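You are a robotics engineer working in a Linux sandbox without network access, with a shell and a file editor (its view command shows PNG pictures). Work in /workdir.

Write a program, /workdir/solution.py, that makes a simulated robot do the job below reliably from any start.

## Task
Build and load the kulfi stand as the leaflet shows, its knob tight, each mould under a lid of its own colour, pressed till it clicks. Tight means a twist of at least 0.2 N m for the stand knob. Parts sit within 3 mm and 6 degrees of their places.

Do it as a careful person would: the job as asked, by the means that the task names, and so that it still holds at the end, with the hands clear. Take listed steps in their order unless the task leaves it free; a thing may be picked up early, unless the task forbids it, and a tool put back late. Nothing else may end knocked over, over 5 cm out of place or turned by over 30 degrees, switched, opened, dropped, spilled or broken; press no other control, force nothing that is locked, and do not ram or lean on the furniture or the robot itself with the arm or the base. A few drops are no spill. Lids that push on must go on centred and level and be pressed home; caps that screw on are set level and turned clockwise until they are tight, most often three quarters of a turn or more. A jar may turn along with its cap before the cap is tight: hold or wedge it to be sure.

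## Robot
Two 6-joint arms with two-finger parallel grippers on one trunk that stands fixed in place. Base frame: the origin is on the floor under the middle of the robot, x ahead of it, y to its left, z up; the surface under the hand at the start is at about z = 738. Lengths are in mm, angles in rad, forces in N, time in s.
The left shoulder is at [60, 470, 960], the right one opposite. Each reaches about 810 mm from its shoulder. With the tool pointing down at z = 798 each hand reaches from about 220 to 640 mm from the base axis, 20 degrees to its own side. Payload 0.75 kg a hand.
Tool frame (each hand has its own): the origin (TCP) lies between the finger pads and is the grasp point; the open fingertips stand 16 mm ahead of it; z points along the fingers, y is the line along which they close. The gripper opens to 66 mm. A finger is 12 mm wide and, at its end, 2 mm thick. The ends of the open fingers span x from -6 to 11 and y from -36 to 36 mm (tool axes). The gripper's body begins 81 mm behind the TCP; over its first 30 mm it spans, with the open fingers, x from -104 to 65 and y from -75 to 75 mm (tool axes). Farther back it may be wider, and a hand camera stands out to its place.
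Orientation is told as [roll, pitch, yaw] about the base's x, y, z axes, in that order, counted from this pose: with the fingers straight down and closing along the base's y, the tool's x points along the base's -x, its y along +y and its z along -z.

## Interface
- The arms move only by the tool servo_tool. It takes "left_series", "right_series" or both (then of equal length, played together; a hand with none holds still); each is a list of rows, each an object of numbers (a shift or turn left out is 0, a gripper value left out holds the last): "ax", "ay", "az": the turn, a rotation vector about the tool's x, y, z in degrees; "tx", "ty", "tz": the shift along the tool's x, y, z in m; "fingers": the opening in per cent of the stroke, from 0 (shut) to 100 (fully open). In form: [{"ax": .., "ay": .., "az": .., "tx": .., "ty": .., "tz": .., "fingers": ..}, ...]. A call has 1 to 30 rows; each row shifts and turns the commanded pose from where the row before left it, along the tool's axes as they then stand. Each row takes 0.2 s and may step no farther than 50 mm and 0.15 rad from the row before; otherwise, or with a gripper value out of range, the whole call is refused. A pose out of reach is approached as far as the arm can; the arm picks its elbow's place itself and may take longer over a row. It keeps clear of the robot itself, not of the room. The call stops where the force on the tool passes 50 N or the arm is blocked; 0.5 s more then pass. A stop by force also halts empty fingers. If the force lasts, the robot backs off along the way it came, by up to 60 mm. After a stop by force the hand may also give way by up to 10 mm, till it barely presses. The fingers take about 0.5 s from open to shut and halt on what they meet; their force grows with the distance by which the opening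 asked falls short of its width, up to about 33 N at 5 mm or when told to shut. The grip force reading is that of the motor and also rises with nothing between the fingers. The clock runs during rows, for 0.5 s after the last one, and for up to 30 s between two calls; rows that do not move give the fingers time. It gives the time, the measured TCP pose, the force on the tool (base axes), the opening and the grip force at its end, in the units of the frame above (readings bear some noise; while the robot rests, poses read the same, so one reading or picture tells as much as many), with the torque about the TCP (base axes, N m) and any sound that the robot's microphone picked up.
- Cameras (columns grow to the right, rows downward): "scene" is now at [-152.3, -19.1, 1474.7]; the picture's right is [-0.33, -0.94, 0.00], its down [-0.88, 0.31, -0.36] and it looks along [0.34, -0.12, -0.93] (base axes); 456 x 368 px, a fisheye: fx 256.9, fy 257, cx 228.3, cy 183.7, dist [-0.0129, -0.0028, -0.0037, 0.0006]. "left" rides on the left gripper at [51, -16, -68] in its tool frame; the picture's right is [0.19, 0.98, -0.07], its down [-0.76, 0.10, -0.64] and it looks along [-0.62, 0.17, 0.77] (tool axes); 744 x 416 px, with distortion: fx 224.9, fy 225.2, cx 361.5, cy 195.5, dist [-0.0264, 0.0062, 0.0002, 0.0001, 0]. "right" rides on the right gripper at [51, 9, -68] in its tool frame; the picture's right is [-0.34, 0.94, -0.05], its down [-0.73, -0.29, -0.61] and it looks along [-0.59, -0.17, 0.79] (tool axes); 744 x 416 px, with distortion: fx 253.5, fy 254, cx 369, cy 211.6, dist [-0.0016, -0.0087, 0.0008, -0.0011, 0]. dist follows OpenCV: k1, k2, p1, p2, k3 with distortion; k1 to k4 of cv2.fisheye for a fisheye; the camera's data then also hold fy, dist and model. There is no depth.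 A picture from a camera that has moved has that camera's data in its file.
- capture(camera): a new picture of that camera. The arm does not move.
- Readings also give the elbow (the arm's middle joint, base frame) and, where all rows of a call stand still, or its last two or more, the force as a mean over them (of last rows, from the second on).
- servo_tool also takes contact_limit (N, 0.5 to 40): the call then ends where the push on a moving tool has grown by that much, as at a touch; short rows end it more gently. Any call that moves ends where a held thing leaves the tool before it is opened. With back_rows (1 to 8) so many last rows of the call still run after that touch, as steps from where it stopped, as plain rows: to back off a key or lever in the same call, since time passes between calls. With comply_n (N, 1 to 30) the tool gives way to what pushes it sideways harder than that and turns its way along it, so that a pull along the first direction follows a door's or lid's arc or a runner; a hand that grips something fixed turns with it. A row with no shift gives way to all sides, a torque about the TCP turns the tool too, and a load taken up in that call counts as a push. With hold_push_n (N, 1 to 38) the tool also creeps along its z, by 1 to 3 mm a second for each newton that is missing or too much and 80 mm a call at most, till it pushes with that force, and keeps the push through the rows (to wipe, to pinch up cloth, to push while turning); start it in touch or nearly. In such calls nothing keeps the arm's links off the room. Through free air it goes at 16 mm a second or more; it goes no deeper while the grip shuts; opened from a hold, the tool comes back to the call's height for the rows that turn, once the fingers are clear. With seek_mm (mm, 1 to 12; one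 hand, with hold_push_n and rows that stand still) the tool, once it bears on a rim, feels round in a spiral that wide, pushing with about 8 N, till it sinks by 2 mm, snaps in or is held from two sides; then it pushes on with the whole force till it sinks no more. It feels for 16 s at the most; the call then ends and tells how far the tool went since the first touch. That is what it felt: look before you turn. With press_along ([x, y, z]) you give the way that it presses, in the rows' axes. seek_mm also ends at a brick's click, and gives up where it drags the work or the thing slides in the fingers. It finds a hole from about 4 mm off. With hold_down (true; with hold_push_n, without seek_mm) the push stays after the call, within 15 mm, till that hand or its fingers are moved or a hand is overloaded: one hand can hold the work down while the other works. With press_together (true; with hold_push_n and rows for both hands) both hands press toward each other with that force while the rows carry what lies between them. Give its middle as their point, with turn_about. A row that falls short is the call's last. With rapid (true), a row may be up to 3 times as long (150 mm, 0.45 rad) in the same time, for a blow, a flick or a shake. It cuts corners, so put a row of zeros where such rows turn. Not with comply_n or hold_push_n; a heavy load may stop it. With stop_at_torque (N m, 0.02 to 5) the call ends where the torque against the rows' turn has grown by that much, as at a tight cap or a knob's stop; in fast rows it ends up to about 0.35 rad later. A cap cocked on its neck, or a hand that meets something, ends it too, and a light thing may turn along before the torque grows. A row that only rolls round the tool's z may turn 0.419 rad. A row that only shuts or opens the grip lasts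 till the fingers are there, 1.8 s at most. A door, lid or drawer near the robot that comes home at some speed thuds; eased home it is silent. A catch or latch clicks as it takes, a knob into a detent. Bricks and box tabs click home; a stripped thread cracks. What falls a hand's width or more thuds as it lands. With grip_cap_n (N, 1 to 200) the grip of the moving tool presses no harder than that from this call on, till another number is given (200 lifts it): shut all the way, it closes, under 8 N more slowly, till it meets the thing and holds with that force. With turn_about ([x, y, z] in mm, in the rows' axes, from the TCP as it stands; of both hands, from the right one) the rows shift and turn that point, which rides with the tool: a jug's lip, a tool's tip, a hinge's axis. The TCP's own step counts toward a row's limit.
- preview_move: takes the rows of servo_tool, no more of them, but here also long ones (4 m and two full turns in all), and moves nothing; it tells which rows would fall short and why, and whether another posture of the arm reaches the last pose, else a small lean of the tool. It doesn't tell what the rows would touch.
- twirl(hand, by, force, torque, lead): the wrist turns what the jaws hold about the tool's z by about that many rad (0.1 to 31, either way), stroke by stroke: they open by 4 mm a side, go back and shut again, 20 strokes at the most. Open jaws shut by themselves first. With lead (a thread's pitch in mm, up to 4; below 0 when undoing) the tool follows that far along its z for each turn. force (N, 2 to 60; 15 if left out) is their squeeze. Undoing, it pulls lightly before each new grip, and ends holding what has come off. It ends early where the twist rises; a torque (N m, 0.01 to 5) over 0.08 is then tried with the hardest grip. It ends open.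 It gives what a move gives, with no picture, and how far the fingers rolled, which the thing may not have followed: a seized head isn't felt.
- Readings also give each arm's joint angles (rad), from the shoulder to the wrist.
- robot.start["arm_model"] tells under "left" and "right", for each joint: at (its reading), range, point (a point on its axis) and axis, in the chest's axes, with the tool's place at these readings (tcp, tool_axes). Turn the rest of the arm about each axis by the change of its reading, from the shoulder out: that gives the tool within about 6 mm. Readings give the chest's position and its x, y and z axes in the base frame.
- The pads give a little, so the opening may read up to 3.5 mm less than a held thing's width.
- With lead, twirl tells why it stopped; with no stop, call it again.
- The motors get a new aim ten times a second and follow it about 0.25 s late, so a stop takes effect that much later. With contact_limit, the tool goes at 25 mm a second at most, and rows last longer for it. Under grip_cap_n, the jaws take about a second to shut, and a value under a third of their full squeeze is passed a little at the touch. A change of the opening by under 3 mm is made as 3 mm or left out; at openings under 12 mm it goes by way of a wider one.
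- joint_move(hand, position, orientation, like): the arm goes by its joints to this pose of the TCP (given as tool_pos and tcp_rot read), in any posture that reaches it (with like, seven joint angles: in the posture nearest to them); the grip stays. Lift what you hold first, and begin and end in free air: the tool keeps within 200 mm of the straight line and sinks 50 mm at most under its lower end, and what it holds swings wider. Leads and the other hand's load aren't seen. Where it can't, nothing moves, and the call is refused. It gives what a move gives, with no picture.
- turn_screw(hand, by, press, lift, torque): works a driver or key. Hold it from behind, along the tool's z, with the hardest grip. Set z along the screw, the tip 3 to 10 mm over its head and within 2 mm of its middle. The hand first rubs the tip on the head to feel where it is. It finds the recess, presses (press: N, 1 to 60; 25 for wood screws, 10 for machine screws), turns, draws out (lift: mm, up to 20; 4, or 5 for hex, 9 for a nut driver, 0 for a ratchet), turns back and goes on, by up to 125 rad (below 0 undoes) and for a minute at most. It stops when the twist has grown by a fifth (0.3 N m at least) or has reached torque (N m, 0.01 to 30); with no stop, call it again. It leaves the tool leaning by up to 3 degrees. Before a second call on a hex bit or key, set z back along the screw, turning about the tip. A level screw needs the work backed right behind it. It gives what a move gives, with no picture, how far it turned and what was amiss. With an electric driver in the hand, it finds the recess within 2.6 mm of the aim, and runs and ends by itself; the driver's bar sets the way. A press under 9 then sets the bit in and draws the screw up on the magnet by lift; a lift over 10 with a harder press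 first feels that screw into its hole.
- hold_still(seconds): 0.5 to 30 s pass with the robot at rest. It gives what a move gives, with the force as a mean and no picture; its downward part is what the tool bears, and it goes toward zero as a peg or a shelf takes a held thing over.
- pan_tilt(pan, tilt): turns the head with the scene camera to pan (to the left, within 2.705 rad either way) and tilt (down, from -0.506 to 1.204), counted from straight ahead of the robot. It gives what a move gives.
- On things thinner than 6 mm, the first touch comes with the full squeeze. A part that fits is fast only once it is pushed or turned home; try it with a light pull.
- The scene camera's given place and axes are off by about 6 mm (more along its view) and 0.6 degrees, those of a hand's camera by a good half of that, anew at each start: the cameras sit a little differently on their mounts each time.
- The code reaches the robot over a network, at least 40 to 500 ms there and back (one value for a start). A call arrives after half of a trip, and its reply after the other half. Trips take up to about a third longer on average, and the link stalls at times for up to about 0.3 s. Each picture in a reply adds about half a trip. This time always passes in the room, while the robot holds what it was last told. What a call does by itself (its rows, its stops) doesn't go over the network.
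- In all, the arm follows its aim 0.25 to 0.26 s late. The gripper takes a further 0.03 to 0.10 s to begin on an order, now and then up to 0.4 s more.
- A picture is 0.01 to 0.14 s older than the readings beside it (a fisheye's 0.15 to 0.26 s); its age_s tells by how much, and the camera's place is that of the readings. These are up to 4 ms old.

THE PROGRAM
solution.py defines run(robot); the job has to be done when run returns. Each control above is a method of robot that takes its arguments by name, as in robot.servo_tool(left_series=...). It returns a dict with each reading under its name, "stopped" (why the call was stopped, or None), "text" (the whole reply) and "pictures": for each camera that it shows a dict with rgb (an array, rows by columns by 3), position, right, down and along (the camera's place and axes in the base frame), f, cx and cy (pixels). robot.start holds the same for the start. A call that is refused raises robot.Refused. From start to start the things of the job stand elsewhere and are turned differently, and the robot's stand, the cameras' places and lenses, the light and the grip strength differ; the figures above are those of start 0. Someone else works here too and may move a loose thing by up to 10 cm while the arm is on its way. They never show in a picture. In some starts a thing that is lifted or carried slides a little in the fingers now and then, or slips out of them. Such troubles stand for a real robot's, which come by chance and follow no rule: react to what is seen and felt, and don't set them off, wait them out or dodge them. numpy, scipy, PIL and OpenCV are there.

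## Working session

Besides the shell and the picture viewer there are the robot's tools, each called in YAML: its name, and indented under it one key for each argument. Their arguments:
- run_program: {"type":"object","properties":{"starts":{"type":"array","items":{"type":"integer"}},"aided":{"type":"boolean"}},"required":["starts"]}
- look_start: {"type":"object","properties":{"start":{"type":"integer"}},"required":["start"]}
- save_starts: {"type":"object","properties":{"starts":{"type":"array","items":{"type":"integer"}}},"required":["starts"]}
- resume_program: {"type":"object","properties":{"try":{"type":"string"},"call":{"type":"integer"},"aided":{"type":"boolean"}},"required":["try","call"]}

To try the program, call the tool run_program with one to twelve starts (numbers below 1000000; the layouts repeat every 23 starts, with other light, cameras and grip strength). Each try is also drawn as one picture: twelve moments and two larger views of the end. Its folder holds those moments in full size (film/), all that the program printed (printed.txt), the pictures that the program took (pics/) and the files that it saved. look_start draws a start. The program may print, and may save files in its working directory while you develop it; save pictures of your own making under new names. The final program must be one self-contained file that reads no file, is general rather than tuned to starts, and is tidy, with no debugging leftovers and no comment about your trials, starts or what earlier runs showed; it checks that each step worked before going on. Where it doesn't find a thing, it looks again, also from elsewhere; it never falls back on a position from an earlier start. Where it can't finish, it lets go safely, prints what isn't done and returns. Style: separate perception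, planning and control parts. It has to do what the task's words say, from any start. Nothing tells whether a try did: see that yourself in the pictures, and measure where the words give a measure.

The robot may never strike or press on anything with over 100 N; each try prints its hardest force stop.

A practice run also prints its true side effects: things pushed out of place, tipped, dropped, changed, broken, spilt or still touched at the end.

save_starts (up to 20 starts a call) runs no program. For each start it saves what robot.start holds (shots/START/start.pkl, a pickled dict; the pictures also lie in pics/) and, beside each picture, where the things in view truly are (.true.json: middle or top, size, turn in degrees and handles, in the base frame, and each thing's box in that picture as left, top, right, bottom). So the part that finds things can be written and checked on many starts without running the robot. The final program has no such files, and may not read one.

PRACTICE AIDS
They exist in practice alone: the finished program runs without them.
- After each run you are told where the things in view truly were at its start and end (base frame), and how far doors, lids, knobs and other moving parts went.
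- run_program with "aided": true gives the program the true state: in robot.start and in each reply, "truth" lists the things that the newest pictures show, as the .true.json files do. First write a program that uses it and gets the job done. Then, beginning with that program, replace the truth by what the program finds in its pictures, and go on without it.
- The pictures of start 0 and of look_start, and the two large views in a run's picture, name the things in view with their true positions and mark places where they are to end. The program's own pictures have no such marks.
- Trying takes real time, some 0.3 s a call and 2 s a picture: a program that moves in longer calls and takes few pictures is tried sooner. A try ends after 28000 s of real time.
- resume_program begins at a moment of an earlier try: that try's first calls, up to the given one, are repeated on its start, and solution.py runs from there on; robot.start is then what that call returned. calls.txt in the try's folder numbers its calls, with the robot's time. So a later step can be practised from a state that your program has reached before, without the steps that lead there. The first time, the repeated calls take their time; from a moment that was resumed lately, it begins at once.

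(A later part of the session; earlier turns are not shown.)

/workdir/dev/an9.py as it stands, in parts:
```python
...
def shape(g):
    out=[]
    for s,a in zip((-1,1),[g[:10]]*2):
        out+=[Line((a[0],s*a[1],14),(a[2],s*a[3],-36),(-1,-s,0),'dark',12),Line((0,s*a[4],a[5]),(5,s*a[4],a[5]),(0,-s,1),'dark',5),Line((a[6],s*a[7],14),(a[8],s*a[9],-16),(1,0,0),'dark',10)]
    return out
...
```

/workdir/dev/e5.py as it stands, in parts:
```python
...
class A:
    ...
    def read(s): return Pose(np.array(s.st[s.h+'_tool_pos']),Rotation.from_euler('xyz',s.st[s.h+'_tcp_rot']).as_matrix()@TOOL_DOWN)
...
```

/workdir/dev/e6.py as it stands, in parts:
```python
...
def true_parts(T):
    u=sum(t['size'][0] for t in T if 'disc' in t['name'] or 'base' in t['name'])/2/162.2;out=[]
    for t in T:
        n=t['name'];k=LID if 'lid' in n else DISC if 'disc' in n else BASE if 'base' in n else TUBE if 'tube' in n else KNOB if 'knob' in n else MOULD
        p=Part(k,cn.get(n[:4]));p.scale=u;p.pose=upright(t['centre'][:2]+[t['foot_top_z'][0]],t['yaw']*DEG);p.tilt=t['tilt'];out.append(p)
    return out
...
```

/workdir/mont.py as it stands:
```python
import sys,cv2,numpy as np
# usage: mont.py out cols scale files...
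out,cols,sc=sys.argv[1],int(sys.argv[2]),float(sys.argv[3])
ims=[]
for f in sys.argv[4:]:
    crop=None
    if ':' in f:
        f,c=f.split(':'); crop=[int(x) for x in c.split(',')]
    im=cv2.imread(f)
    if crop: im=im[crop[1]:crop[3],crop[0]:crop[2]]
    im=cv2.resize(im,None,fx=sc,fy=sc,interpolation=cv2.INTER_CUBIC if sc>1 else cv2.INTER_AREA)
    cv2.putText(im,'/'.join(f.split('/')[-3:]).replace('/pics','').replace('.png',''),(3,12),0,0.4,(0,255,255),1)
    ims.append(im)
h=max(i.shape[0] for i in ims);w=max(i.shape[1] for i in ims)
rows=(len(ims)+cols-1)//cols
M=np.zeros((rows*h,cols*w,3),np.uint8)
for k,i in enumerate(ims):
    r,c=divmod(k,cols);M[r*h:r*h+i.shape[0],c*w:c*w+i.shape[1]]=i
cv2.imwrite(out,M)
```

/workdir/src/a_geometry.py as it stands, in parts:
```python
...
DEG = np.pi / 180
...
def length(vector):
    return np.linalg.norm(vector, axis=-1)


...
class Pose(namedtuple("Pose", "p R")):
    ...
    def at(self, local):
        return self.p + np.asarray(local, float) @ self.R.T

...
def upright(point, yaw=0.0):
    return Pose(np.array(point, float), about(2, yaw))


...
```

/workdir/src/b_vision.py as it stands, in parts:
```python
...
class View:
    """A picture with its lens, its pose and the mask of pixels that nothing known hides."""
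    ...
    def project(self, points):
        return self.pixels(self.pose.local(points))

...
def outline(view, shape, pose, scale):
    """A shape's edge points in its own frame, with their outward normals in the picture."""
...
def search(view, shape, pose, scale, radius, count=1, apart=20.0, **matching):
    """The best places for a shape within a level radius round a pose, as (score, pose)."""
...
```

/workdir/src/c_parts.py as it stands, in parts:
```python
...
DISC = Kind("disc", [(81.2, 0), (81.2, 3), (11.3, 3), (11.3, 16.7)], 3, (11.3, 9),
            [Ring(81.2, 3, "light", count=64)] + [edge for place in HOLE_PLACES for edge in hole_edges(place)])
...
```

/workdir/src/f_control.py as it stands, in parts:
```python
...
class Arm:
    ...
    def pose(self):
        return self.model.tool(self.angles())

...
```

run_program:
  starts: [3,4,6,8,9,12,14,15,17,19,21,23]
  aided: true

```text
start 3: the program ran to its end; ended at 122 s after 46 calls; force stops 0; side effects: none; picture: runs/011_start3/film.png
truly, at the start (base frame, mm): kulfi stand base middle [590.0, 19.0, 788.0], turned 13.0 degrees; spacer tube middle [398.0, -179.0, 776.0], turned -178.0 degrees; mould holder disc middle [573.0, -322.0, 763.0], turned 119.0 degrees; mango kulfi mould middle [566.0, 262.0, 803.0], turned 69.0 degrees; rose kulfi mould middle [652.0, 203.0, 803.0], turned -67.0 degrees; pistachio kulfi mould middle [618.0, 352.0, 803.0], turned 73.0 degrees; mango kulfi mould middle [549.0, 337.0, 803.0], turned 62.0 degrees; rose kulfi mould middle [635.0, 278.0, 803.0], turned -55.0 degrees; pistachio kulfi mould middle [582.0, 188.0, 803.0], turned -171.0 degrees; stand knob middle [376.0, -300.0, 767.0], turned 16.0 degrees; yellow mould lid middle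 [486.0, 151.0, 764.0], turned 81.0 degrees; pink mould lid middle [494.0, 254.0, 764.0], turned -43.0 degrees; green mould lid middle [431.0, 389.0, 756.0], turned -88.0 degrees; yellow mould lid middle [392.0, 170.0, 761.0], turned -103.0 degrees; pink mould lid middle [434.0, 218.0, 764.0], turned -69.0 degrees; green mould lid middle [485.0, 326.0, 764.0], turned -88.0 degrees
truly, at the end (base frame, mm): kulfi stand base middle [590.0, 19.0, 788.0], turned 13.0 degrees; spacer tube middle [398.0, -179.0, 776.0], turned -178.0 degrees; mould holder disc middle [573.0, -322.0, 763.0], turned 119.0 degrees; mango kulfi mould middle [566.0, 262.0, 803.0], turned 69.0 degrees; rose kulfi mould middle [652.0, 203.0, 803.0], turned -67.0 degrees; pistachio kulfi mould middle [618.0, 352.0, 803.0], turned 73.0 degrees; mango kulfi mould middle [549.0, 337.0, 803.0], turned 62.0 degrees; rose kulfi mould middle [635.0, 278.0, 803.0], turned -55.0 degrees; pistachio kulfi mould middle [582.0, 188.0, 803.0], turned -171.0 degrees; stand knob middle [376.0, -300.0, 767.0], turned 16.0 degrees; yellow mould lid middle [486.0, 151.0, 764.0], turned 81.0 degrees; pink mould lid middle [494.0, 254.0, 764.0], turned -43.0 degrees; green mould lid middle [431.0, 389.0, 756.0], turned -88.0 degrees; yellow mould lid middle [392.0, 170.0, 761.0], turned -103.0 degrees; pink mould lid middle [434.0, 218.0, 764.0], turned -69.0 degrees; green mould lid middle [485.0, 326.0, 764.0], turned -88.0 degrees

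start 4: the program ran to its end; ended at 121 s after 47 calls; force stops 0; side effects: none; picture: runs/011_start4/film.png
truly, at the start (base frame, mm): kulfi stand base middle [529.0, 83.0, 785.0], turned -99.0 degrees; spacer tube middle [451.0, -130.0, 774.0], turned 123.0 degrees; mould holder disc middle [594.0, -151.0, 761.0], turned -48.0 degrees; pistachio kulfi mould middle [662.0, 438.0, 799.0], turned 5.0 degrees; rose kulfi mould middle [668.0, 294.0, 799.0], turned -89.0 degrees; mango kulfi mould middle [598.0, 363.0, 799.0], turned -79.0 degrees; pistachio kulfi mould middle [601.0, 291.0, 799.0], turned 91.0 degrees; rose kulfi mould middle [665.0, 366.0, 799.0], turned 29.0 degrees; mango kulfi mould middle [595.0, 435.0, 799.0], turned -167.0 degrees; stand knob middle [443.0, -237.0, 765.0], turned 121.0 degrees; green mould lid middle [460.0, 489.0, 759.0], turned -78.0 degrees; pink mould lid middle [528.0, 371.0, 763.0], turned 126.0 degrees; yellow mould lid middle [534.0, 294.0, 763.0], turned 174.0 degrees; green mould lid middle [524.0, 443.0, 763.0], turned -22.0 degrees; pink mould lid middle [463.0, 355.0, 763.0], turned -165.0 degrees; yellow mould lid middle [459.0, 278.0, 763.0], turned -156.0 degrees
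truly, at the end (base frame, mm): kulfi stand base middle [529.0, 83.0, 785.0], turned -99.0 degrees; spacer tube middle [451.0, -130.0, 774.0], turned 123.0 degrees; mould holder disc middle [594.0, -151.0, 761.0], turned -48.0 degrees; pistachio kulfi mould middle [662.0, 438.0, 799.0], turned 5.0 degrees; rose kulfi mould middle [668.0, 294.0, 799.0], turned -89.0 degrees; mango kulfi mould middle [598.0, 363.0, 799.0], turned -79.0 degrees; pistachio kulfi mould middle [601.0, 291.0, 799.0], turned 91.0 degrees; rose kulfi mould middle [665.0, 366.0, 799.0], turned 29.0 degrees; mango kulfi mould middle [595.0, 435.0, 799.0], turned -167.0 degrees; stand knob middle [443.0, -237.0, 765.0], turned 121.0 degrees; green mould lid middle [460.0, 489.0, 759.0], turned -78.0 degrees; pink mould lid middle [528.0, 371.0, 763.0], turned 126.0 degrees; yellow mould lid middle [534.0, 294.0, 763.0], turned 174.0 degrees; green mould lid middle [524.0, 443.0, 763.0], turned -22.0 degrees; pink mould lid middle [463.0, 355.0, 763.0], turned -165.0 degrees; yellow mould lid middle [459.0, 278.0, 763.0], turned -156.0 degrees

start 6: the program ran to its end; ended at 113 s after 46 calls; force stops 0; side effects: none; picture: runs/011_start6/film.png
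truly, at the start (base frame, mm): kulfi stand base middle [465.0, -22.0, 786.0], turned -116.0 degrees; spacer tube middle [379.0, -365.0, 775.0], turned 157.0 degrees; mould holder disc middle [508.0, -281.0, 761.0], turned 71.0 degrees; pistachio kulfi mould middle [640.0, 315.0, 801.0], turned -63.0 degrees; rose kulfi mould middle [641.0, 163.0, 801.0], turned -87.0 degrees; mango kulfi mould middle [570.0, 239.0, 801.0], turned 6.0 degrees; pistachio kulfi mould middle [570.0, 163.0, 801.0], turned 79.0 degrees; rose kulfi mould middle [641.0, 239.0, 801.0], turned -170.0 degrees; mango kulfi mould middle [569.0, 315.0, 801.0], turned 75.0 degrees; stand knob middle [378.0, -223.0, 765.0], turned -10.0 degrees; green mould lid middle [408.0, 343.0, 762.0], turned 19.0 degrees; pink mould lid middle [490.0, 228.0, 763.0], turned 137.0 degrees; yellow mould lid middle [505.0, 155.0, 763.0], turned 130.0 degrees; green mould lid middle [519.0, 359.0, 763.0], turned -157.0 degrees; pink mould lid middle [426.0, 234.0, 763.0], turned -145.0 degrees; yellow mould lid middle [422.0, 167.0, 763.0], turned 110.0 degrees
truly, at the end (base frame, mm): kulfi stand base middle [465.0, -22.0, 786.0], turned -116.0 degrees; spacer tube middle [379.0, -365.0, 775.0], turned 157.0 degrees; mould holder disc middle [508.0, -281.0, 761.0], turned 71.0 degrees; pistachio kulfi mould middle [640.0, 315.0, 801.0], turned -63.0 degrees; rose kulfi mould middle [641.0, 163.0, 801.0], turned -87.0 degrees; mango kulfi mould middle [570.0, 239.0, 801.0], turned 6.0 degrees; pistachio kulfi mould middle [570.0, 163.0, 801.0], turned 79.0 degrees; rose kulfi mould middle [641.0, 239.0, 801.0], turned -170.0 degrees; mango kulfi mould middle [569.0, 315.0, 801.0], turned 75.0 degrees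; stand knob middle [378.0, -223.0, 765.0], turned -10.0 degrees; green mould lid middle [408.0, 343.0, 762.0], turned 19.0 degrees; pink mould lid middle [490.0, 228.0, 763.0], turned 137.0 degrees; yellow mould lid middle [505.0, 155.0, 763.0], turned 130.0 degrees; green mould lid middle [519.0, 359.0, 763.0], turned -157.0 degrees; pink mould lid middle [426.0, 234.0, 763.0], turned -145.0 degrees; yellow mould lid middle [422.0, 167.0, 763.0], turned 110.0 degrees

start 8: the program ran to its end; ended at 116 s after 46 calls; force stops 0; side effects: none; picture: runs/011_start8/film.png
truly, at the start (base frame, mm): kulfi stand base middle [537.0, 30.0, 780.0], turned -79.0 degrees; spacer tube middle [448.0, -187.0, 761.0], turned -40.0 degrees; mould holder disc middle [654.0, -305.0, 755.0], turned -115.0 degrees; mango kulfi mould middle [621.0, 259.0, 795.0], turned 110.0 degrees; rose kulfi mould middle [687.0, 181.0, 795.0], turned -6.0 degrees; pistachio kulfi mould middle [694.0, 330.0, 795.0], turned -44.0 degrees; mango kulfi mould middle [625.0, 333.0, 795.0], turned -143.0 degrees; rose kulfi mould middle [691.0, 255.0, 795.0], turned 143.0 degrees; pistachio kulfi mould middle [618.0, 184.0, 795.0], turned -21.0 degrees; stand knob middle [504.0, -298.0, 759.0], turned 43.0 degrees; yellow mould lid middle [546.0, 194.0, 757.0], turned -109.0 degrees; pink mould lid middle [557.0, 268.0, 757.0], turned -64.0 degrees; green mould lid middle [466.0, 402.0, 753.0], turned -121.0 degrees; yellow mould lid middle [479.0, 191.0, 757.0], turned 114.0 degrees; pink mould lid middle [470.0, 305.0, 757.0], turned -100.0 degrees; green mould lid middle [552.0, 400.0, 754.0], turned -137.0 degrees
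truly, at the end (base frame, mm): kulfi stand base middle [537.0, 30.0, 780.0], turned -79.0 degrees; spacer tube middle [448.0, -187.0, 761.0], turned -40.0 degrees; mould holder disc middle [654.0, -305.0, 755.0], turned -115.0 degrees; mango kulfi mould middle [621.0, 259.0, 795.0], turned 110.0 degrees; rose kulfi mould middle [687.0, 181.0, 795.0], turned -6.0 degrees; pistachio kulfi mould middle [694.0, 330.0, 795.0], turned -44.0 degrees; mango kulfi mould middle [625.0, 333.0, 795.0], turned -143.0 degrees; rose kulfi mould middle [691.0, 255.0, 795.0], turned 143.0 degrees; pistachio kulfi mould middle [618.0, 184.0, 795.0], turned -21.0 degrees; yellow mould lid middle [546.0, 194.0, 757.0], turned -109.0 degrees; pink mould lid middle [557.0, 268.0, 757.0], turned -64.0 degrees; green mould lid middle [466.0, 402.0, 753.0], turned -121.0 degrees; yellow mould lid middle [479.0, 191.0, 757.0], turned 114.0 degrees; pink mould lid middle [470.0, 305.0, 757.0], turned -100.0 degrees; green mould lid middle [552.0, 400.0, 754.0], turned -137.0 degrees

start 9: the program ran to its end; ended at 116 s after 47 calls; force stops 0; side effects: none; picture: runs/011_start9/film.png
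truly, at the start (base frame, mm): kulfi stand base middle [470.0, 22.0, 786.0], turned -99.0 degrees; spacer tube middle [438.0, -325.0, 775.0], turned -62.0 degrees; mould holder disc middle [553.0, -266.0, 763.0], turned 160.0 degrees; pistachio kulfi mould middle [634.0, 346.0, 799.0], turned 69.0 degrees; mango kulfi mould middle [559.0, 287.0, 799.0], turned -170.0 degrees; rose kulfi mould middle [613.0, 208.0, 799.0], turned -102.0 degrees; pistachio kulfi mould middle [549.0, 218.0, 799.0], turned -121.0 degrees; mango kulfi mould middle [570.0, 355.0, 799.0], turned 100.0 degrees; rose kulfi mould middle [623.0, 277.0, 799.0], turned 146.0 degrees; stand knob middle [379.0, -231.0, 766.0], turned -69.0 degrees; green mould lid middle [399.0, 376.0, 761.0], turned 144.0 degrees; yellow mould lid middle [494.0, 229.0, 764.0], turned 14.0 degrees; pink mould lid middle [490.0, 287.0, 764.0], turned 22.0 degrees; green mould lid middle [496.0, 357.0, 764.0], turned -115.0 degrees; yellow mould lid middle [405.0, 180.0, 761.0], turned -25.0 degrees; pink mould lid middle [429.0, 304.0, 764.0], turned -1.0 degrees
truly, at the end (base frame, mm): kulfi stand base middle [470.0, 22.0, 786.0], turned -99.0 degrees; spacer tube middle [438.0, -325.0, 775.0], turned -62.0 degrees; mould holder disc middle [553.0, -266.0, 763.0], turned 160.0 degrees; pistachio kulfi mould middle [634.0, 346.0, 799.0], turned 69.0 degrees; mango kulfi mould middle [559.0, 287.0, 799.0], turned -170.0 degrees; rose kulfi mould middle [613.0, 208.0, 799.0], turned -102.0 degrees; pistachio kulfi mould middle [549.0, 218.0, 799.0], turned -121.0 degrees; mango kulfi mould middle [570.0, 355.0, 799.0], turned 100.0 degrees; rose kulfi mould middle [623.0, 277.0, 799.0], turned 146.0 degrees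; stand knob middle [379.0, -231.0, 766.0], turned -69.0 degrees; green mould lid middle [399.0, 376.0, 761.0], turned 144.0 degrees; yellow mould lid middle [494.0, 229.0, 764.0], turned 14.0 degrees; pink mould lid middle [490.0, 287.0, 764.0], turned 22.0 degrees; green mould lid middle [496.0, 357.0, 764.0], turned -115.0 degrees; yellow mould lid middle [405.0, 180.0, 761.0], turned -25.0 degrees; pink mould lid middle [429.0, 304.0, 764.0], turned -1.0 degrees

start 12: the program ran to its end; ended at 122 s after 46 calls; force stops 0; side effects: none; picture: runs/011_start12/film.png
truly, at the start (base frame, mm): kulfi stand base middle [480.0, 103.0, 793.0], turned -61.0 degrees; spacer tube middle [458.0, -117.0, 780.0], turned 38.0 degrees; mould holder disc middle [628.0, -136.0, 766.0], turned 5.0 degrees; pistachio kulfi mould middle [635.0, 443.0, 808.0], turned 114.0 degrees; rose kulfi mould middle [621.0, 284.0, 808.0], turned -41.0 degrees; mango kulfi mould middle [554.0, 370.0, 808.0], turned 95.0 degrees; pistachio kulfi mould middle [547.0, 290.0, 808.0], turned -34.0 degrees; rose kulfi mould middle [628.0, 364.0, 808.0], turned 58.0 degrees; mango kulfi mould middle [561.0, 450.0, 808.0], turned 129.0 degrees; stand knob middle [441.0, -178.0, 770.0], turned -148.0 degrees; green mould lid middle [408.0, 512.0, 766.0], turned -1.0 degrees; pink mould lid middle [488.0, 378.0, 768.0], turned -51.0 degrees; yellow mould lid middle [470.0, 309.0, 768.0], turned 147.0 degrees; green mould lid middle [496.0, 446.0, 768.0], turned -103.0 degrees; pink mould lid middle [412.0, 369.0, 768.0], turned -75.0 degrees; yellow mould lid middle [400.0, 293.0, 768.0], turned -168.0 degrees
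truly, at the end (base frame, mm): kulfi stand base middle [480.0, 103.0, 793.0], turned -61.0 degrees; spacer tube middle [458.0, -117.0, 780.0], turned 38.0 degrees; mould holder disc middle [628.0, -136.0, 766.0], turned 5.0 degrees; pistachio kulfi mould middle [635.0, 443.0, 808.0], turned 114.0 degrees; rose kulfi mould middle [621.0, 284.0, 808.0], turned -41.0 degrees; mango kulfi mould middle [554.0, 370.0, 808.0], turned 95.0 degrees; pistachio kulfi mould middle [547.0, 290.0, 808.0], turned -34.0 degrees; rose kulfi mould middle [628.0, 364.0, 808.0], turned 58.0 degrees; mango kulfi mould middle [561.0, 450.0, 808.0], turned 129.0 degrees; stand knob middle [441.0, -178.0, 770.0], turned -148.0 degrees; green mould lid middle [408.0, 512.0, 766.0], turned -1.0 degrees; pink mould lid middle [488.0, 378.0, 768.0], turned -51.0 degrees; yellow mould lid middle [470.0, 309.0, 768.0], turned 147.0 degrees; green mould lid middle [496.0, 446.0, 768.0], turned -103.0 degrees; pink mould lid middle [412.0, 369.0, 768.0], turned -75.0 degrees; yellow mould lid middle [400.0, 293.0, 768.0], turned -168.0 degrees

start 14: the program ran to its end; ended at 118 s after 46 calls; force stops 0; side effects: none; picture: runs/011_start14/film.png
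truly, at the start (base frame, mm): kulfi stand base middle [490.0, 130.0, 777.0], turned -104.0 degrees; spacer tube middle [445.0, -87.0, 765.0], turned -160.0 degrees; mould holder disc middle [554.0, -119.0, 751.0], turned 161.0 degrees; mango kulfi mould middle [545.0, 382.0, 791.0], turned 24.0 degrees; pistachio kulfi mould middle [596.0, 474.0, 791.0], turned 82.0 degrees; rose kulfi mould middle [633.0, 325.0, 791.0], turned 149.0 degrees; mango kulfi mould middle [526.0, 457.0, 791.0], turned 1.0 degrees; pistachio kulfi mould middle [564.0, 308.0, 791.0], turned -42.0 degrees; rose kulfi mould middle [615.0, 400.0, 791.0], turned 99.0 degrees; stand knob middle [429.0, -171.0, 755.0], turned -100.0 degrees; yellow mould lid middle [494.0, 297.0, 753.0], turned 23.0 degrees; green mould lid middle [398.0, 434.0, 753.0], turned 96.0 degrees; pink mould lid middle [483.0, 370.0, 753.0], turned 121.0 degrees; yellow mould lid middle [423.0, 260.0, 753.0], turned -6.0 degrees; green mould lid middle [468.0, 437.0, 753.0], turned 68.0 degrees; pink mould lid middle [410.0, 340.0, 753.0], turned 5.0 degrees
truly, at the end (base frame, mm): kulfi stand base middle [490.0, 130.0, 777.0], turned -104.0 degrees; spacer tube middle [445.0, -87.0, 765.0], turned -160.0 degrees; mould holder disc middle [554.0, -119.0, 751.0], turned 161.0 degrees; mango kulfi mould middle [545.0, 382.0, 791.0], turned 24.0 degrees; pistachio kulfi mould middle [596.0, 474.0, 791.0], turned 82.0 degrees; rose kulfi mould middle [633.0, 325.0, 791.0], turned 149.0 degrees; mango kulfi mould middle [526.0, 457.0, 791.0], turned 1.0 degrees; pistachio kulfi mould middle [564.0, 308.0, 791.0], turned -42.0 degrees; rose kulfi mould middle [615.0, 400.0, 791.0], turned 99.0 degrees; stand knob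 middle [429.0, -171.0, 755.0], turned -100.0 degrees; yellow mould lid middle [494.0, 297.0, 753.0], turned 23.0 degrees; green mould lid middle [398.0, 434.0, 753.0], turned 96.0 degrees; pink mould lid middle [483.0, 370.0, 753.0], turned 121.0 degrees; yellow mould lid middle [423.0, 260.0, 753.0], turned -6.0 degrees; green mould lid middle [468.0, 437.0, 753.0], turned 68.0 degrees; pink mould lid middle [410.0, 340.0, 753.0], turned 5.0 degrees

start 15: the program ran to its end; ended at 115 s after 46 calls; force stops 0; side effects: none; picture: runs/011_start15/film.png
truly, at the start (base frame, mm): kulfi stand base middle [485.0, 25.0, 777.0], turned -88.0 degrees; spacer tube middle [518.0, -145.0, 766.0], turned -25.0 degrees; mould holder disc middle [640.0, -249.0, 753.0], turned 11.0 degrees; pistachio kulfi mould middle [660.0, 392.0, 790.0], turned 35.0 degrees; mango kulfi mould middle [606.0, 312.0, 790.0], turned 166.0 degrees; rose kulfi mould middle [682.0, 253.0, 790.0], turned 137.0 degrees; pistachio kulfi mould middle [617.0, 243.0, 790.0], turned 43.0 degrees; mango kulfi mould middle [595.0, 382.0, 790.0], turned 135.0 degrees; rose kulfi mould middle [671.0, 323.0, 790.0], turned -8.0 degrees; stand knob middle [490.0, -189.0, 757.0], turned -1.0 degrees; green mould lid middle [439.0, 395.0, 752.0], turned 87.0 degrees; yellow mould lid middle [553.0, 240.0, 755.0], turned -108.0 degrees; pink mould lid middle [543.0, 309.0, 755.0], turned -159.0 degrees; green mould lid middle [530.0, 365.0, 755.0], turned -168.0 degrees; yellow mould lid middle [496.0, 230.0, 755.0], turned -167.0 degrees; pink mould lid middle [476.0, 289.0, 755.0], turned -21.0 degrees
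truly, at the end (base frame, mm): kulfi stand base middle [485.0, 25.0, 777.0], turned -88.0 degrees; spacer tube middle [518.0, -145.0, 766.0], turned -25.0 degrees; mould holder disc middle [640.0, -249.0, 753.0], turned 11.0 degrees; pistachio kulfi mould middle [660.0, 392.0, 790.0], turned 35.0 degrees; mango kulfi mould middle [606.0, 312.0, 790.0], turned 166.0 degrees; rose kulfi mould middle [682.0, 253.0, 790.0], turned 137.0 degrees; pistachio kulfi mould middle [617.0, 243.0, 790.0], turned 43.0 degrees; mango kulfi mould middle [595.0, 382.0, 790.0], turned 135.0 degrees; rose kulfi mould middle [671.0, 323.0, 790.0], turned -8.0 degrees; green mould lid middle [439.0, 395.0, 752.0], turned 87.0 degrees; yellow mould lid middle [553.0, 240.0, 755.0], turned -108.0 degrees; pink mould lid middle [543.0, 309.0, 755.0], turned -159.0 degrees; green mould lid middle [530.0, 365.0, 755.0], turned -168.0 degrees; yellow mould lid middle [496.0, 230.0, 755.0], turned -167.0 degrees; pink mould lid middle [476.0, 289.0, 755.0], turned -21.0 degrees; mould board middle [583.0, 308.0, 755.0], turned -81.0 degrees

start 17: the program ran to its end; ended at 115 s after 44 calls; force stops 0; side effects: none; picture: runs/011_start17/film.png
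truly, at the start (base frame, mm): kulfi stand base middle [463.0, 102.0, 793.0], turned 170.0 degrees; spacer tube middle [509.0, -174.0, 781.0], turned -64.0 degrees; mould holder disc middle [650.0, -279.0, 767.0], turned 72.0 degrees; pistachio kulfi mould middle [685.0, 470.0, 808.0], turned 0.0 degrees; mango kulfi mould middle [617.0, 386.0, 808.0], turned -48.0 degrees; rose kulfi mould middle [696.0, 313.0, 808.0], turned 116.0 degrees; pistachio kulfi mould middle [622.0, 308.0, 808.0], turned 95.0 degrees; mango kulfi mould middle [612.0, 465.0, 808.0], turned -63.0 degrees; rose kulfi mould middle [690.0, 391.0, 808.0], turned 58.0 degrees; stand knob middle [472.0, -284.0, 771.0], turned -94.0 degrees; green mould lid middle [475.0, 455.0, 769.0], turned -131.0 degrees; yellow mould lid middle [549.0, 312.0, 769.0], turned 68.0 degrees; pink mould lid middle [549.0, 385.0, 769.0], turned -106.0 degrees; green mould lid middle [538.0, 470.0, 769.0], turned 71.0 degrees; yellow mould lid middle [475.0, 299.0, 769.0], turned 61.0 degrees; pink mould lid middle [470.0, 365.0, 769.0], turned 90.0 degrees
truly, at the end (base frame, mm): kulfi stand base middle [463.0, 102.0, 793.0], turned 170.0 degrees; spacer tube middle [509.0, -174.0, 781.0], turned -64.0 degrees; mould holder disc middle [650.0, -279.0, 767.0], turned 72.0 degrees; pistachio kulfi mould middle [685.0, 470.0, 808.0], turned 0.0 degrees; mango kulfi mould middle [617.0, 386.0, 808.0], turned -48.0 degrees; rose kulfi mould middle [696.0, 313.0, 808.0], turned 116.0 degrees; pistachio kulfi mould middle [622.0, 308.0, 808.0], turned 95.0 degrees; mango kulfi mould middle [612.0, 465.0, 808.0], turned -63.0 degrees; rose kulfi mould middle [690.0, 391.0, 808.0], turned 58.0 degrees; stand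 knob middle [472.0, -284.0, 771.0], turned -94.0 degrees; green mould lid middle [475.0, 455.0, 769.0], turned -131.0 degrees; yellow mould lid middle [549.0, 312.0, 769.0], turned 68.0 degrees; pink mould lid middle [549.0, 385.0, 769.0], turned -106.0 degrees; green mould lid middle [538.0, 470.0, 769.0], turned 71.0 degrees; yellow mould lid middle [475.0, 299.0, 769.0], turned 61.0 degrees; pink mould lid middle [470.0, 365.0, 769.0], turned 90.0 degrees
skip left -30 27 0.69

start 19: the program ran to its end; ended at 122 s after 47 calls; force stops 0; side effects: none; picture: runs/011_start19/film.png
truly, at the start (base frame, mm): kulfi stand base middle [527.0, 98.0, 784.0], turned -86.0 degrees; spacer tube middle [439.0, -143.0, 772.0], turned 169.0 degrees; mould holder disc middle [614.0, -184.0, 759.0], turned -33.0 degrees; pistachio kulfi mould middle [596.0, 421.0, 798.0], turned -88.0 degrees; rose kulfi mould middle [604.0, 271.0, 798.0], turned -40.0 degrees; mango kulfi mould middle [530.0, 342.0, 798.0], turned 127.0 degrees; pistachio kulfi mould middle [534.0, 267.0, 798.0], turned 13.0 degrees; rose kulfi mould middle [600.0, 346.0, 798.0], turned -7.0 degrees; mango kulfi mould middle [526.0, 417.0, 798.0], turned -164.0 degrees; stand knob middle [509.0, -270.0, 763.0], turned -149.0 degrees; green mould lid middle [372.0, 447.0, 759.0], turned 103.0 degrees; pink mould lid middle [464.0, 327.0, 760.0], turned -63.0 degrees; yellow mould lid middle [470.0, 264.0, 760.0], turned -2.0 degrees; green mould lid middle [464.0, 416.0, 760.0], turned 121.0 degrees; pink mould lid middle [398.0, 324.0, 760.0], turned -139.0 degrees; yellow mould lid middle [406.0, 255.0, 760.0], turned -22.0 degrees
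truly, at the end (base frame, mm): kulfi stand base middle [527.0, 98.0, 784.0], turned -86.0 degrees; spacer tube middle [439.0, -143.0, 772.0], turned 169.0 degrees; mould holder disc middle [614.0, -184.0, 759.0], turned -33.0 degrees; pistachio kulfi mould middle [596.0, 421.0, 798.0], turned -88.0 degrees; rose kulfi mould middle [604.0, 271.0, 798.0], turned -40.0 degrees; mango kulfi mould middle [530.0, 342.0, 798.0], turned 127.0 degrees; pistachio kulfi mould middle [534.0, 267.0, 798.0], turned 13.0 degrees; rose kulfi mould middle [600.0, 346.0, 798.0], turned -7.0 degrees; mango kulfi mould middle [526.0, 417.0, 798.0], turned -164.0 degrees; stand knob middle [509.0, -270.0, 763.0], turned -149.0 degrees; green mould lid middle [372.0, 447.0, 759.0], turned 103.0 degrees; pink mould lid middle [464.0, 327.0, 760.0], turned -63.0 degrees; yellow mould lid middle [470.0, 264.0, 760.0], turned -2.0 degrees; green mould lid middle [464.0, 416.0, 760.0], turned 121.0 degrees; pink mould lid middle [398.0, 324.0, 760.0], turned -139.0 degrees; yellow mould lid middle [406.0, 255.0, 760.0], turned -22.0 degrees

start 21: the program ran to its end; ended at 118 s after 47 calls; force stops 0; side effects: none; picture: runs/011_start21/film.png
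truly, at the start (base frame, mm): kulfi stand base middle [571.0, 47.0, 776.0], turned -7.0 degrees; spacer tube middle [418.0, -142.0, 757.0], turned -158.0 degrees; mould holder disc middle [669.0, -220.0, 751.0], turned -19.0 degrees; mango kulfi mould middle [578.0, 316.0, 791.0], turned 7.0 degrees; pistachio kulfi mould middle [656.0, 383.0, 791.0], turned -130.0 degrees; rose kulfi mould middle [639.0, 235.0, 791.0], turned 74.0 degrees; mango kulfi mould middle [587.0, 390.0, 791.0], turned -109.0 degrees; pistachio kulfi mould middle [570.0, 242.0, 791.0], turned -51.0 degrees; rose kulfi mould middle [647.0, 309.0, 791.0], turned -112.0 degrees; stand knob middle [474.0, -230.0, 755.0], turned -113.0 degrees; yellow mould lid middle [492.0, 251.0, 753.0], turned 103.0 degrees; green mould lid middle [426.0, 446.0, 750.0], turned -19.0 degrees; pink mould lid middle [507.0, 313.0, 753.0], turned -47.0 degrees; yellow mould lid middle [410.0, 230.0, 752.0], turned -128.0 degrees; green mould lid middle [513.0, 395.0, 753.0], turned -15.0 degrees; pink mould lid middle [449.0, 333.0, 753.0], turned 101.0 degrees
truly, at the end (base frame, mm): kulfi stand base middle [571.0, 47.0, 776.0], turned -7.0 degrees; spacer tube middle [418.0, -142.0, 757.0], turned -158.0 degrees; mould holder disc middle [669.0, -220.0, 751.0], turned -19.0 degrees; mango kulfi mould middle [578.0, 316.0, 791.0], turned 7.0 degrees; pistachio kulfi mould middle [656.0, 383.0, 791.0], turned -130.0 degrees; rose kulfi mould middle [639.0, 235.0, 791.0], turned 74.0 degrees; mango kulfi mould middle [587.0, 390.0, 791.0], turned -109.0 degrees; pistachio kulfi mould middle [570.0, 242.0, 791.0], turned -51.0 degrees; rose kulfi mould middle [647.0, 309.0, 791.0], turned -112.0 degrees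; stand knob middle [474.0, -230.0, 755.0], turned -113.0 degrees; yellow mould lid middle [492.0, 251.0, 753.0], turned 103.0 degrees; green mould lid middle [426.0, 446.0, 750.0], turned -19.0 degrees; pink mould lid middle [507.0, 313.0, 753.0], turned -47.0 degrees; yellow mould lid middle [410.0, 230.0, 752.0], turned -128.0 degrees; green mould lid middle [513.0, 395.0, 753.0], turned -15.0 degrees; pink mould lid middle [449.0, 333.0, 753.0], turned 101.0 degrees

start 23: the program ran to its end; ended at 121 s after 47 calls; force stops 0; side effects: none; picture: runs/011_start23/film.png
truly, at the start (base frame, mm): kulfi stand base middle [482.0, 11.0, 777.0], turned -87.0 degrees; spacer tube middle [664.0, -79.0, 759.0], turned -166.0 degrees; mould holder disc middle [641.0, -256.0, 754.0], turned 1.0 degrees; pistachio kulfi mould middle [613.0, 345.0, 791.0], turned 40.0 degrees; rose kulfi mould middle [631.0, 204.0, 791.0], turned -66.0 degrees; mango kulfi mould middle [556.0, 266.0, 791.0], turned -62.0 degrees; pistachio kulfi mould middle [565.0, 196.0, 791.0], turned -18.0 degrees; rose kulfi mould middle [622.0, 275.0, 791.0], turned -121.0 degrees; mango kulfi mould middle [547.0, 337.0, 791.0], turned -171.0 degrees; stand knob middle [415.0, -123.0, 750.0], turned -39.0 degrees; green mould lid middle [406.0, 421.0, 748.0], turned -169.0 degrees; pink mould lid middle [495.0, 255.0, 755.0], turned 100.0 degrees; yellow mould lid middle [503.0, 178.0, 755.0], turned 56.0 degrees; green mould lid middle [474.0, 319.0, 755.0], turned -90.0 degrees; pink mould lid middle [426.0, 256.0, 755.0], turned 102.0 degrees; yellow mould lid middle [441.0, 174.0, 755.0], turned -7.0 degrees
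truly, at the end (base frame, mm): kulfi stand base middle [482.0, 11.0, 777.0], turned -87.0 degrees; spacer tube middle [664.0, -79.0, 759.0], turned -166.0 degrees; mould holder disc middle [641.0, -256.0, 754.0], turned 1.0 degrees; pistachio kulfi mould middle [613.0, 345.0, 791.0], turned 40.0 degrees; rose kulfi mould middle [631.0, 204.0, 791.0], turned -66.0 degrees; mango kulfi mould middle [556.0, 266.0, 791.0], turned -62.0 degrees; pistachio kulfi mould middle [565.0, 196.0, 791.0], turned -18.0 degrees; rose kulfi mould middle [622.0, 275.0, 791.0], turned -121.0 degrees; mango kulfi mould middle [547.0, 337.0, 791.0], turned -171.0 degrees; stand knob middle [415.0, -123.0, 750.0], turned -39.0 degrees; green mould lid middle [406.0, 421.0, 748.0], turned -169.0 degrees; pink mould lid middle [495.0, 255.0, 755.0], turned 100.0 degrees; yellow mould lid middle [503.0, 178.0, 755.0], turned 56.0 degrees; green mould lid middle [474.0, 319.0, 755.0], turned -90.0 degrees; pink mould lid middle [426.0, 256.0, 755.0], turned 102.0 degrees; yellow mould lid middle [441.0, 174.0, 755.0], turned -7.0 degrees
```

```bash
cd /workdir; python mont.py v/a.png 3 2.2 $(for d in runs/011_start*; do echo $(ls $d/pics/*scene.png | sed -n 2p):80,80,360,250; done)
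```

```text
(no output)
```

View /workdir/v/a.png

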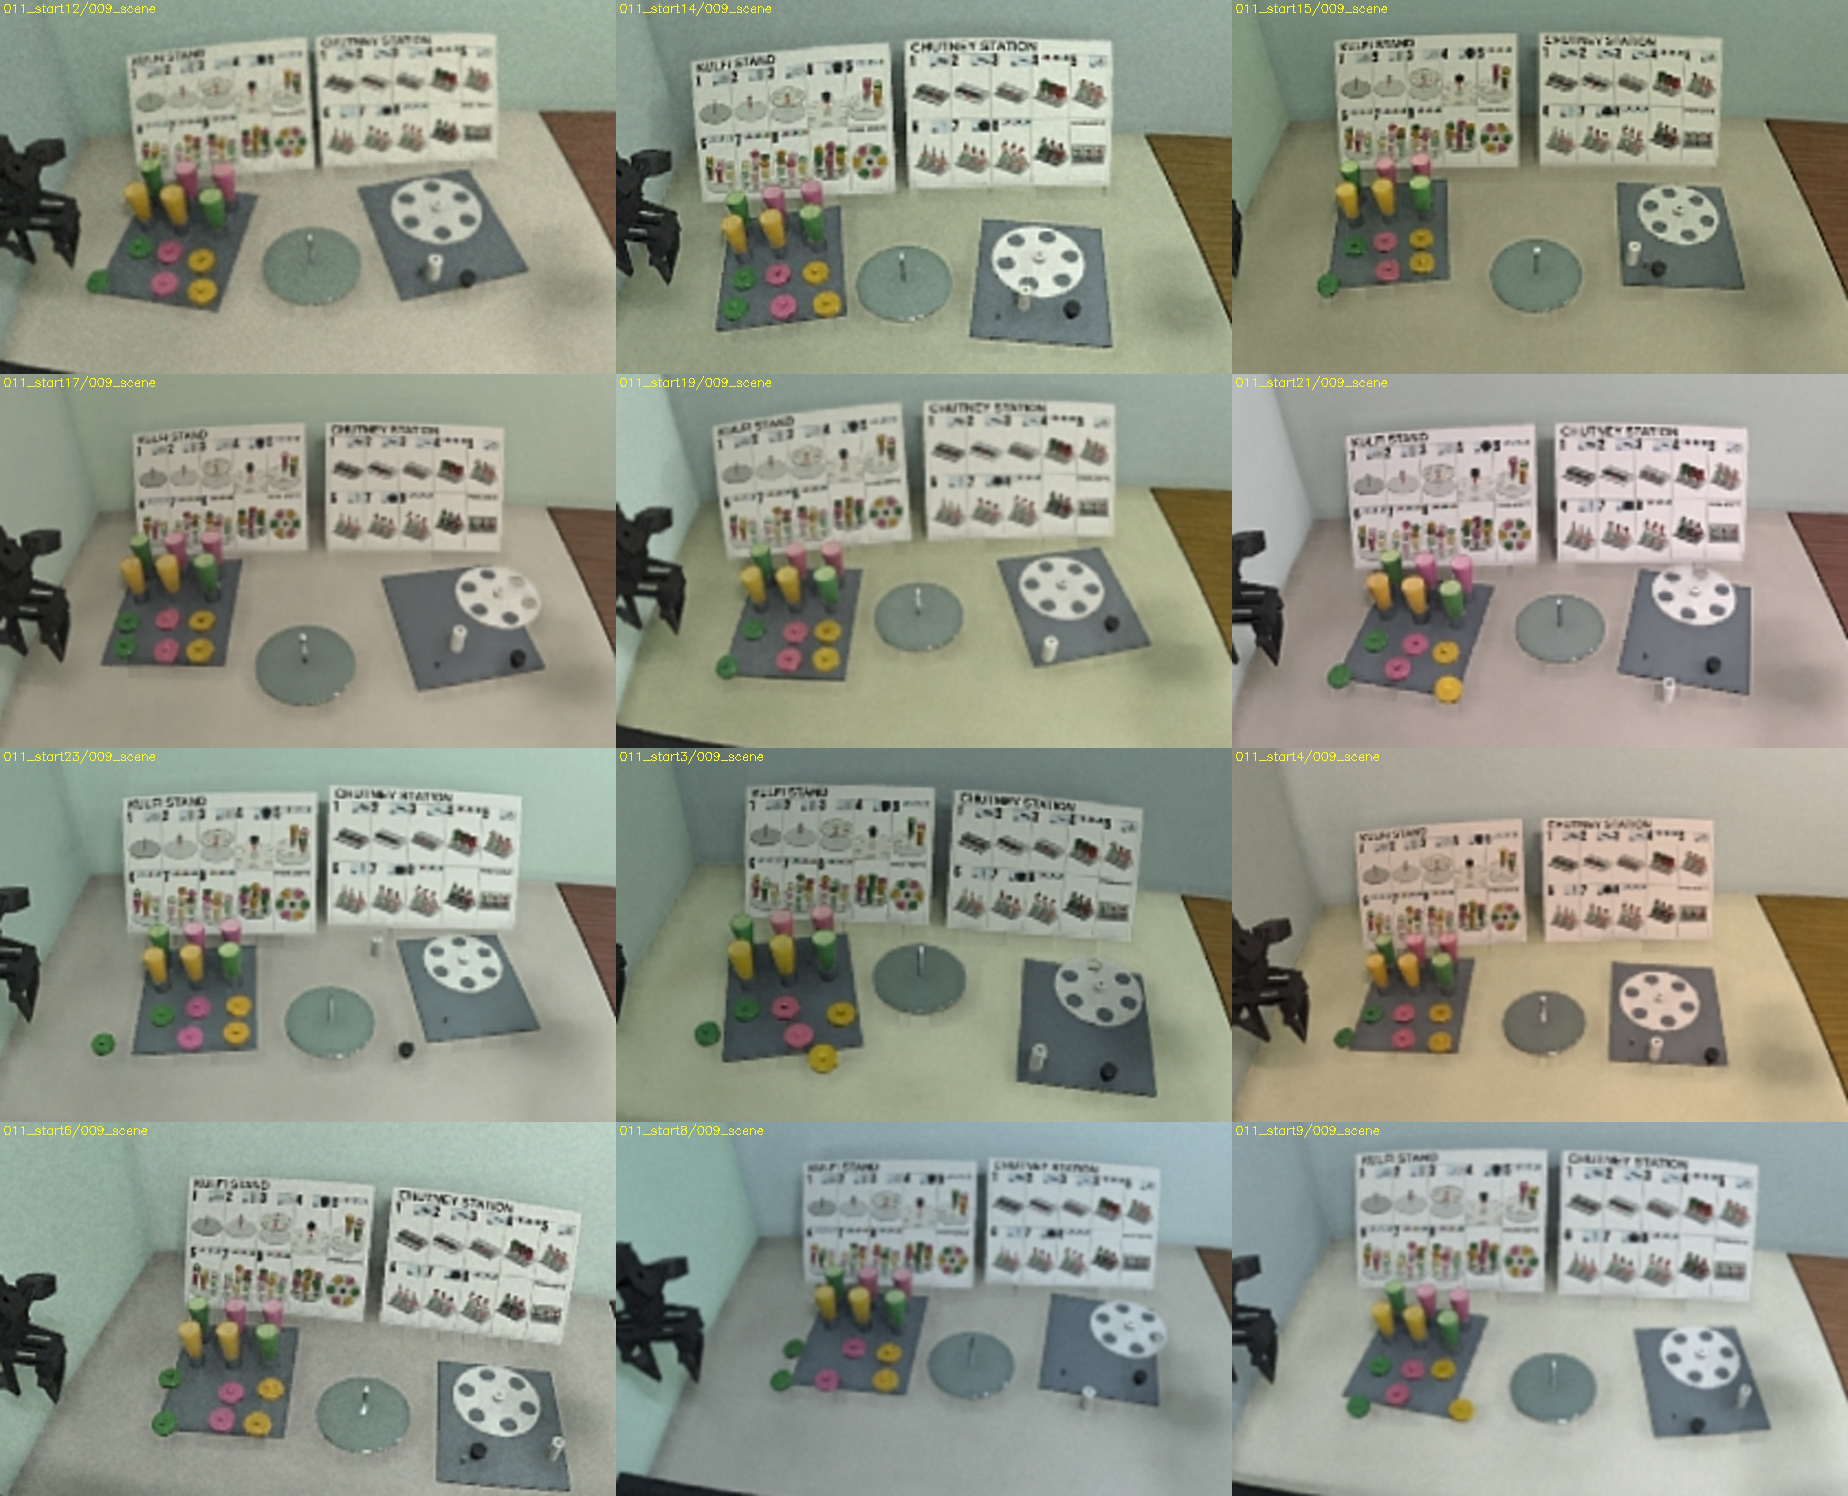

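```bash
cd /workdir
cat > dev/common.py <<'E'
import pickle,sys,glob,time
exec(''.join(open(f).read() for f in sorted(glob.glob('/workdir/src/*.py'))))
exec(open('/workdir/dev/e6.py').read().split('def run')[0])
np.set_printoptions(suppress=True,linewidth=220,precision=2)
def dots(im,view,shape,pose,u,col,k=1,r=10):
    for p in view.project(pose.at(outline(view,shape,pose,u).points)): cv2.circle(im,tuple((((p+.5)*k-.5)*16).clip(-1e5,1e5).astype(int).tolist()),r,col,-1,cv2.LINE_AA,4)
def save(ims,cols,name='a',sc=1):
    h=max(i.shape[0] for i in ims);w=max(i.shape[1] for i in ims);M=np.zeros((-(-len(ims)//cols)*h,cols*w,3),np.uint8)
    for k,i in enumerate(ims): r,c=divmod(k,cols);M[r*h:r*h+i.shape[0],c*w:c*w+i.shape[1]]=i
    cv2.imwrite(f'/workdir/v/{name}.png',cv2.resize(M,None,fx=sc,fy=sc,interpolation=cv2.INTER_AREA)[...,::-1])
def surveys(only=None):
    for s in only or (3,4,6,8,9,12,14,15,17,19,21,23):
        st,T,log=pickle.load(open(f'/workdir/runs/011_start{s}/log.pkl','rb'));yield s,st,true_parts(T),log
E
cat > dev/t1.py <<'E'
from common import *
import collections
for blur,contrast in ((.8,5),(.8,12),(1.2,8),(.8,25)):
  R=collections.defaultdict(list);t0=time.time()
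  for s,st,P,log in surveys():
    v=View(log[0][1]);done=set()
    for p in P:
        if str(p) in done: continue
        done.add(str(p));same=[a for a in P if str(a)==str(p)]
        c=sorted(sum([search(v,p.edges,upright([510,60,746],y),1.06,520,count=4,apart=35,blur=blur,contrast=contrast) for y in (np.arange(5)*12*DEG if p.kind is DISC else [0])],[]),key=lambda a:-a[0])
        c=[(sc,min(length((g.p-a.pose.p)[:2]) for a in same)) for sc,g in c if 250<g.p[0]<730]
        good=[sc for sc,d in c if d<35][:len(same)];bad=[sc for sc,d in c if d>=35]
        R[str(p)].append((min(good) if len(good)==len(same) else 0,max(bad+[0])))
  print(blur,contrast,time.time()-t0)
  for k,r in R.items(): r=np.array(r);print('  %-13s'%k,'good min %.2f med %.2f bad max %.2f'%(r[:,0].min(),np.median(r[:,0]),r[:,1].max()),'margins',np.sort(r[:,0]-r[:,1])[:4])
E
cd dev && python t1.py
```

```text
0.8 5 107.79270100593567
  base          good min 0.00 med 0.92 bad max 0.96 margins [-0.91 -0.    0.    0.  ]
  tube          good min 0.00 med 0.00 bad max 0.95 margins [-0.95 -0.95 -0.93 -0.93]
  disc          good min 0.68 med 0.92 bad max 0.54 margins [0.24 0.3  0.38 0.39]
  yellow mould  good min 0.00 med 0.91 bad max 0.96 margins [-0.95 -0.94 -0.11 -0.1 ]
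  pink mould    good min 0.00 med 0.00 bad max 0.91 margins [-0.91 -0.84 -0.82 -0.81]
  green mould   good min 0.00 med 0.00 bad max 0.87 margins [-0.87 -0.81 -0.78 -0.76]
  knob          good min 0.00 med 0.99 bad max 1.00 margins [-1. -1. -1. -1.]
  yellow lid    good min 0.99 med 1.00 bad max 0.97 margins [0.02 0.03 0.03 0.04]
  pink lid      good min 0.99 med 0.99 bad max 0.98 margins [0.02 0.03 0.05 0.05]
  green lid     good min 0.90 med 0.97 bad max 0.92 margins [0.04 0.05 0.06 0.07]
0.8 12 99.67764568328857
  base          good min 0.00 med 0.36 bad max 0.89 margins [-0.89 -0.78 -0.74 -0.74]
  tube          good min 0.00 med 0.00 bad max 0.79 margins [-0.79 -0.79 -0.77 -0.75]
  disc          good min 0.60 med 0.84 bad max 0.44 margins [0.21 0.32 0.4  0.41]
  yellow mould  good min 0.00 med 0.77 bad max 0.84 margins [-0.78 -0.17 -0.08 -0.06]
  pink mould    good min 0.00 med 0.00 bad max 0.69 margins [-0.69 -0.65 -0.61 -0.61]
  green mould   good min 0.00 med 0.00 bad max 0.62 margins [-0.62 -0.62 -0.6  -0.58]
  knob          good min 0.00 med 0.00 bad max 0.98 margins [-0.98 -0.98 -0.97 -0.96]
  yellow lid    good min 0.85 med 0.93 bad max 0.82 margins [0.03 0.06 0.14 0.15]
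  pink lid      good min 0.80 med 0.83 bad max 0.78 margins [0.12 0.14 0.15 0.16]
  green lid     good min 0.55 med 0.69 bad max 0.67 margins [-0.01  0.03  0.04  0.06]
1.2 8 44.101221561431885
  base          good min 0.00 med 0.00 bad max 0.91 margins [-0.91 -0.83 -0.83 -0.81]
  tube          good min 0.00 med 0.00 bad max 0.86 margins [-0.86 -0.85 -0.85 -0.85]
  disc          good min 0.65 med 0.83 bad max 0.47 margins [0.25 0.36 0.36 0.37]
  yellow mould  good min 0.00 med 0.79 bad max 0.89 margins [-0.86 -0.84 -0.11 -0.09]
  pink mould    good min 0.00 med 0.00 bad max 0.71 margins [-0.71 -0.68 -0.68 -0.67]
  green mould   good min 0.00 med 0.00 bad max 0.68 margins [-0.68 -0.66 -0.64 -0.63]
  knob          good min 0.00 med 0.46 bad max 0.99 margins [-0.99 -0.98 -0.98 -0.98]
  yellow lid    good min 0.92 med 0.97 bad max 0.90 margins [0.03 0.04 0.09 0.09]
  pink lid      good min 0.88 med 0.92 bad max 0.88 margins [0.08 0.1  0.1  0.12]
  green lid     good min 0.68 med 0.80 bad max 0.77 margins [-0.02  0.01  0.04  0.07]
0.8 25 90.39311146736145
  base          good min 0.00 med 0.00 bad max 0.73 margins [-0.73 -0.67 -0.63 -0.57]
  tube          good min 0.00 med 0.00 bad max 0.55 margins [-0.55 -0.53 -0.5  -0.5 ]
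  disc          good min 0.44 med 0.63 bad max 0.31 margins [0.17 0.23 0.29 0.33]
  yellow mould  good min 0.00 med 0.55 bad max 0.70 margins [-0.61 -0.6  -0.55 -0.09]
  pink mould    good min 0.00 med 0.00 bad max 0.54 margins [-0.54 -0.48 -0.47 -0.46]
  green mould   good min 0.00 med 0.00 bad max 0.46 margins [-0.46 -0.45 -0.44 -0.44]
  knob          good min 0.00 med 0.00 bad max 0.80 margins [-0.8  -0.79 -0.77 -0.74]
  yellow lid    good min 0.55 med 0.66 bad max 0.54 margins [0.02 0.05 0.16 0.16]
  pink lid      good min 0.48 med 0.52 bad max 0.49 margins [0.12 0.12 0.13 0.13]
  green lid     good min 0.29 med 0.39 bad max 0.41 margins [-0.04 -0.01 -0.01  0.02]
```

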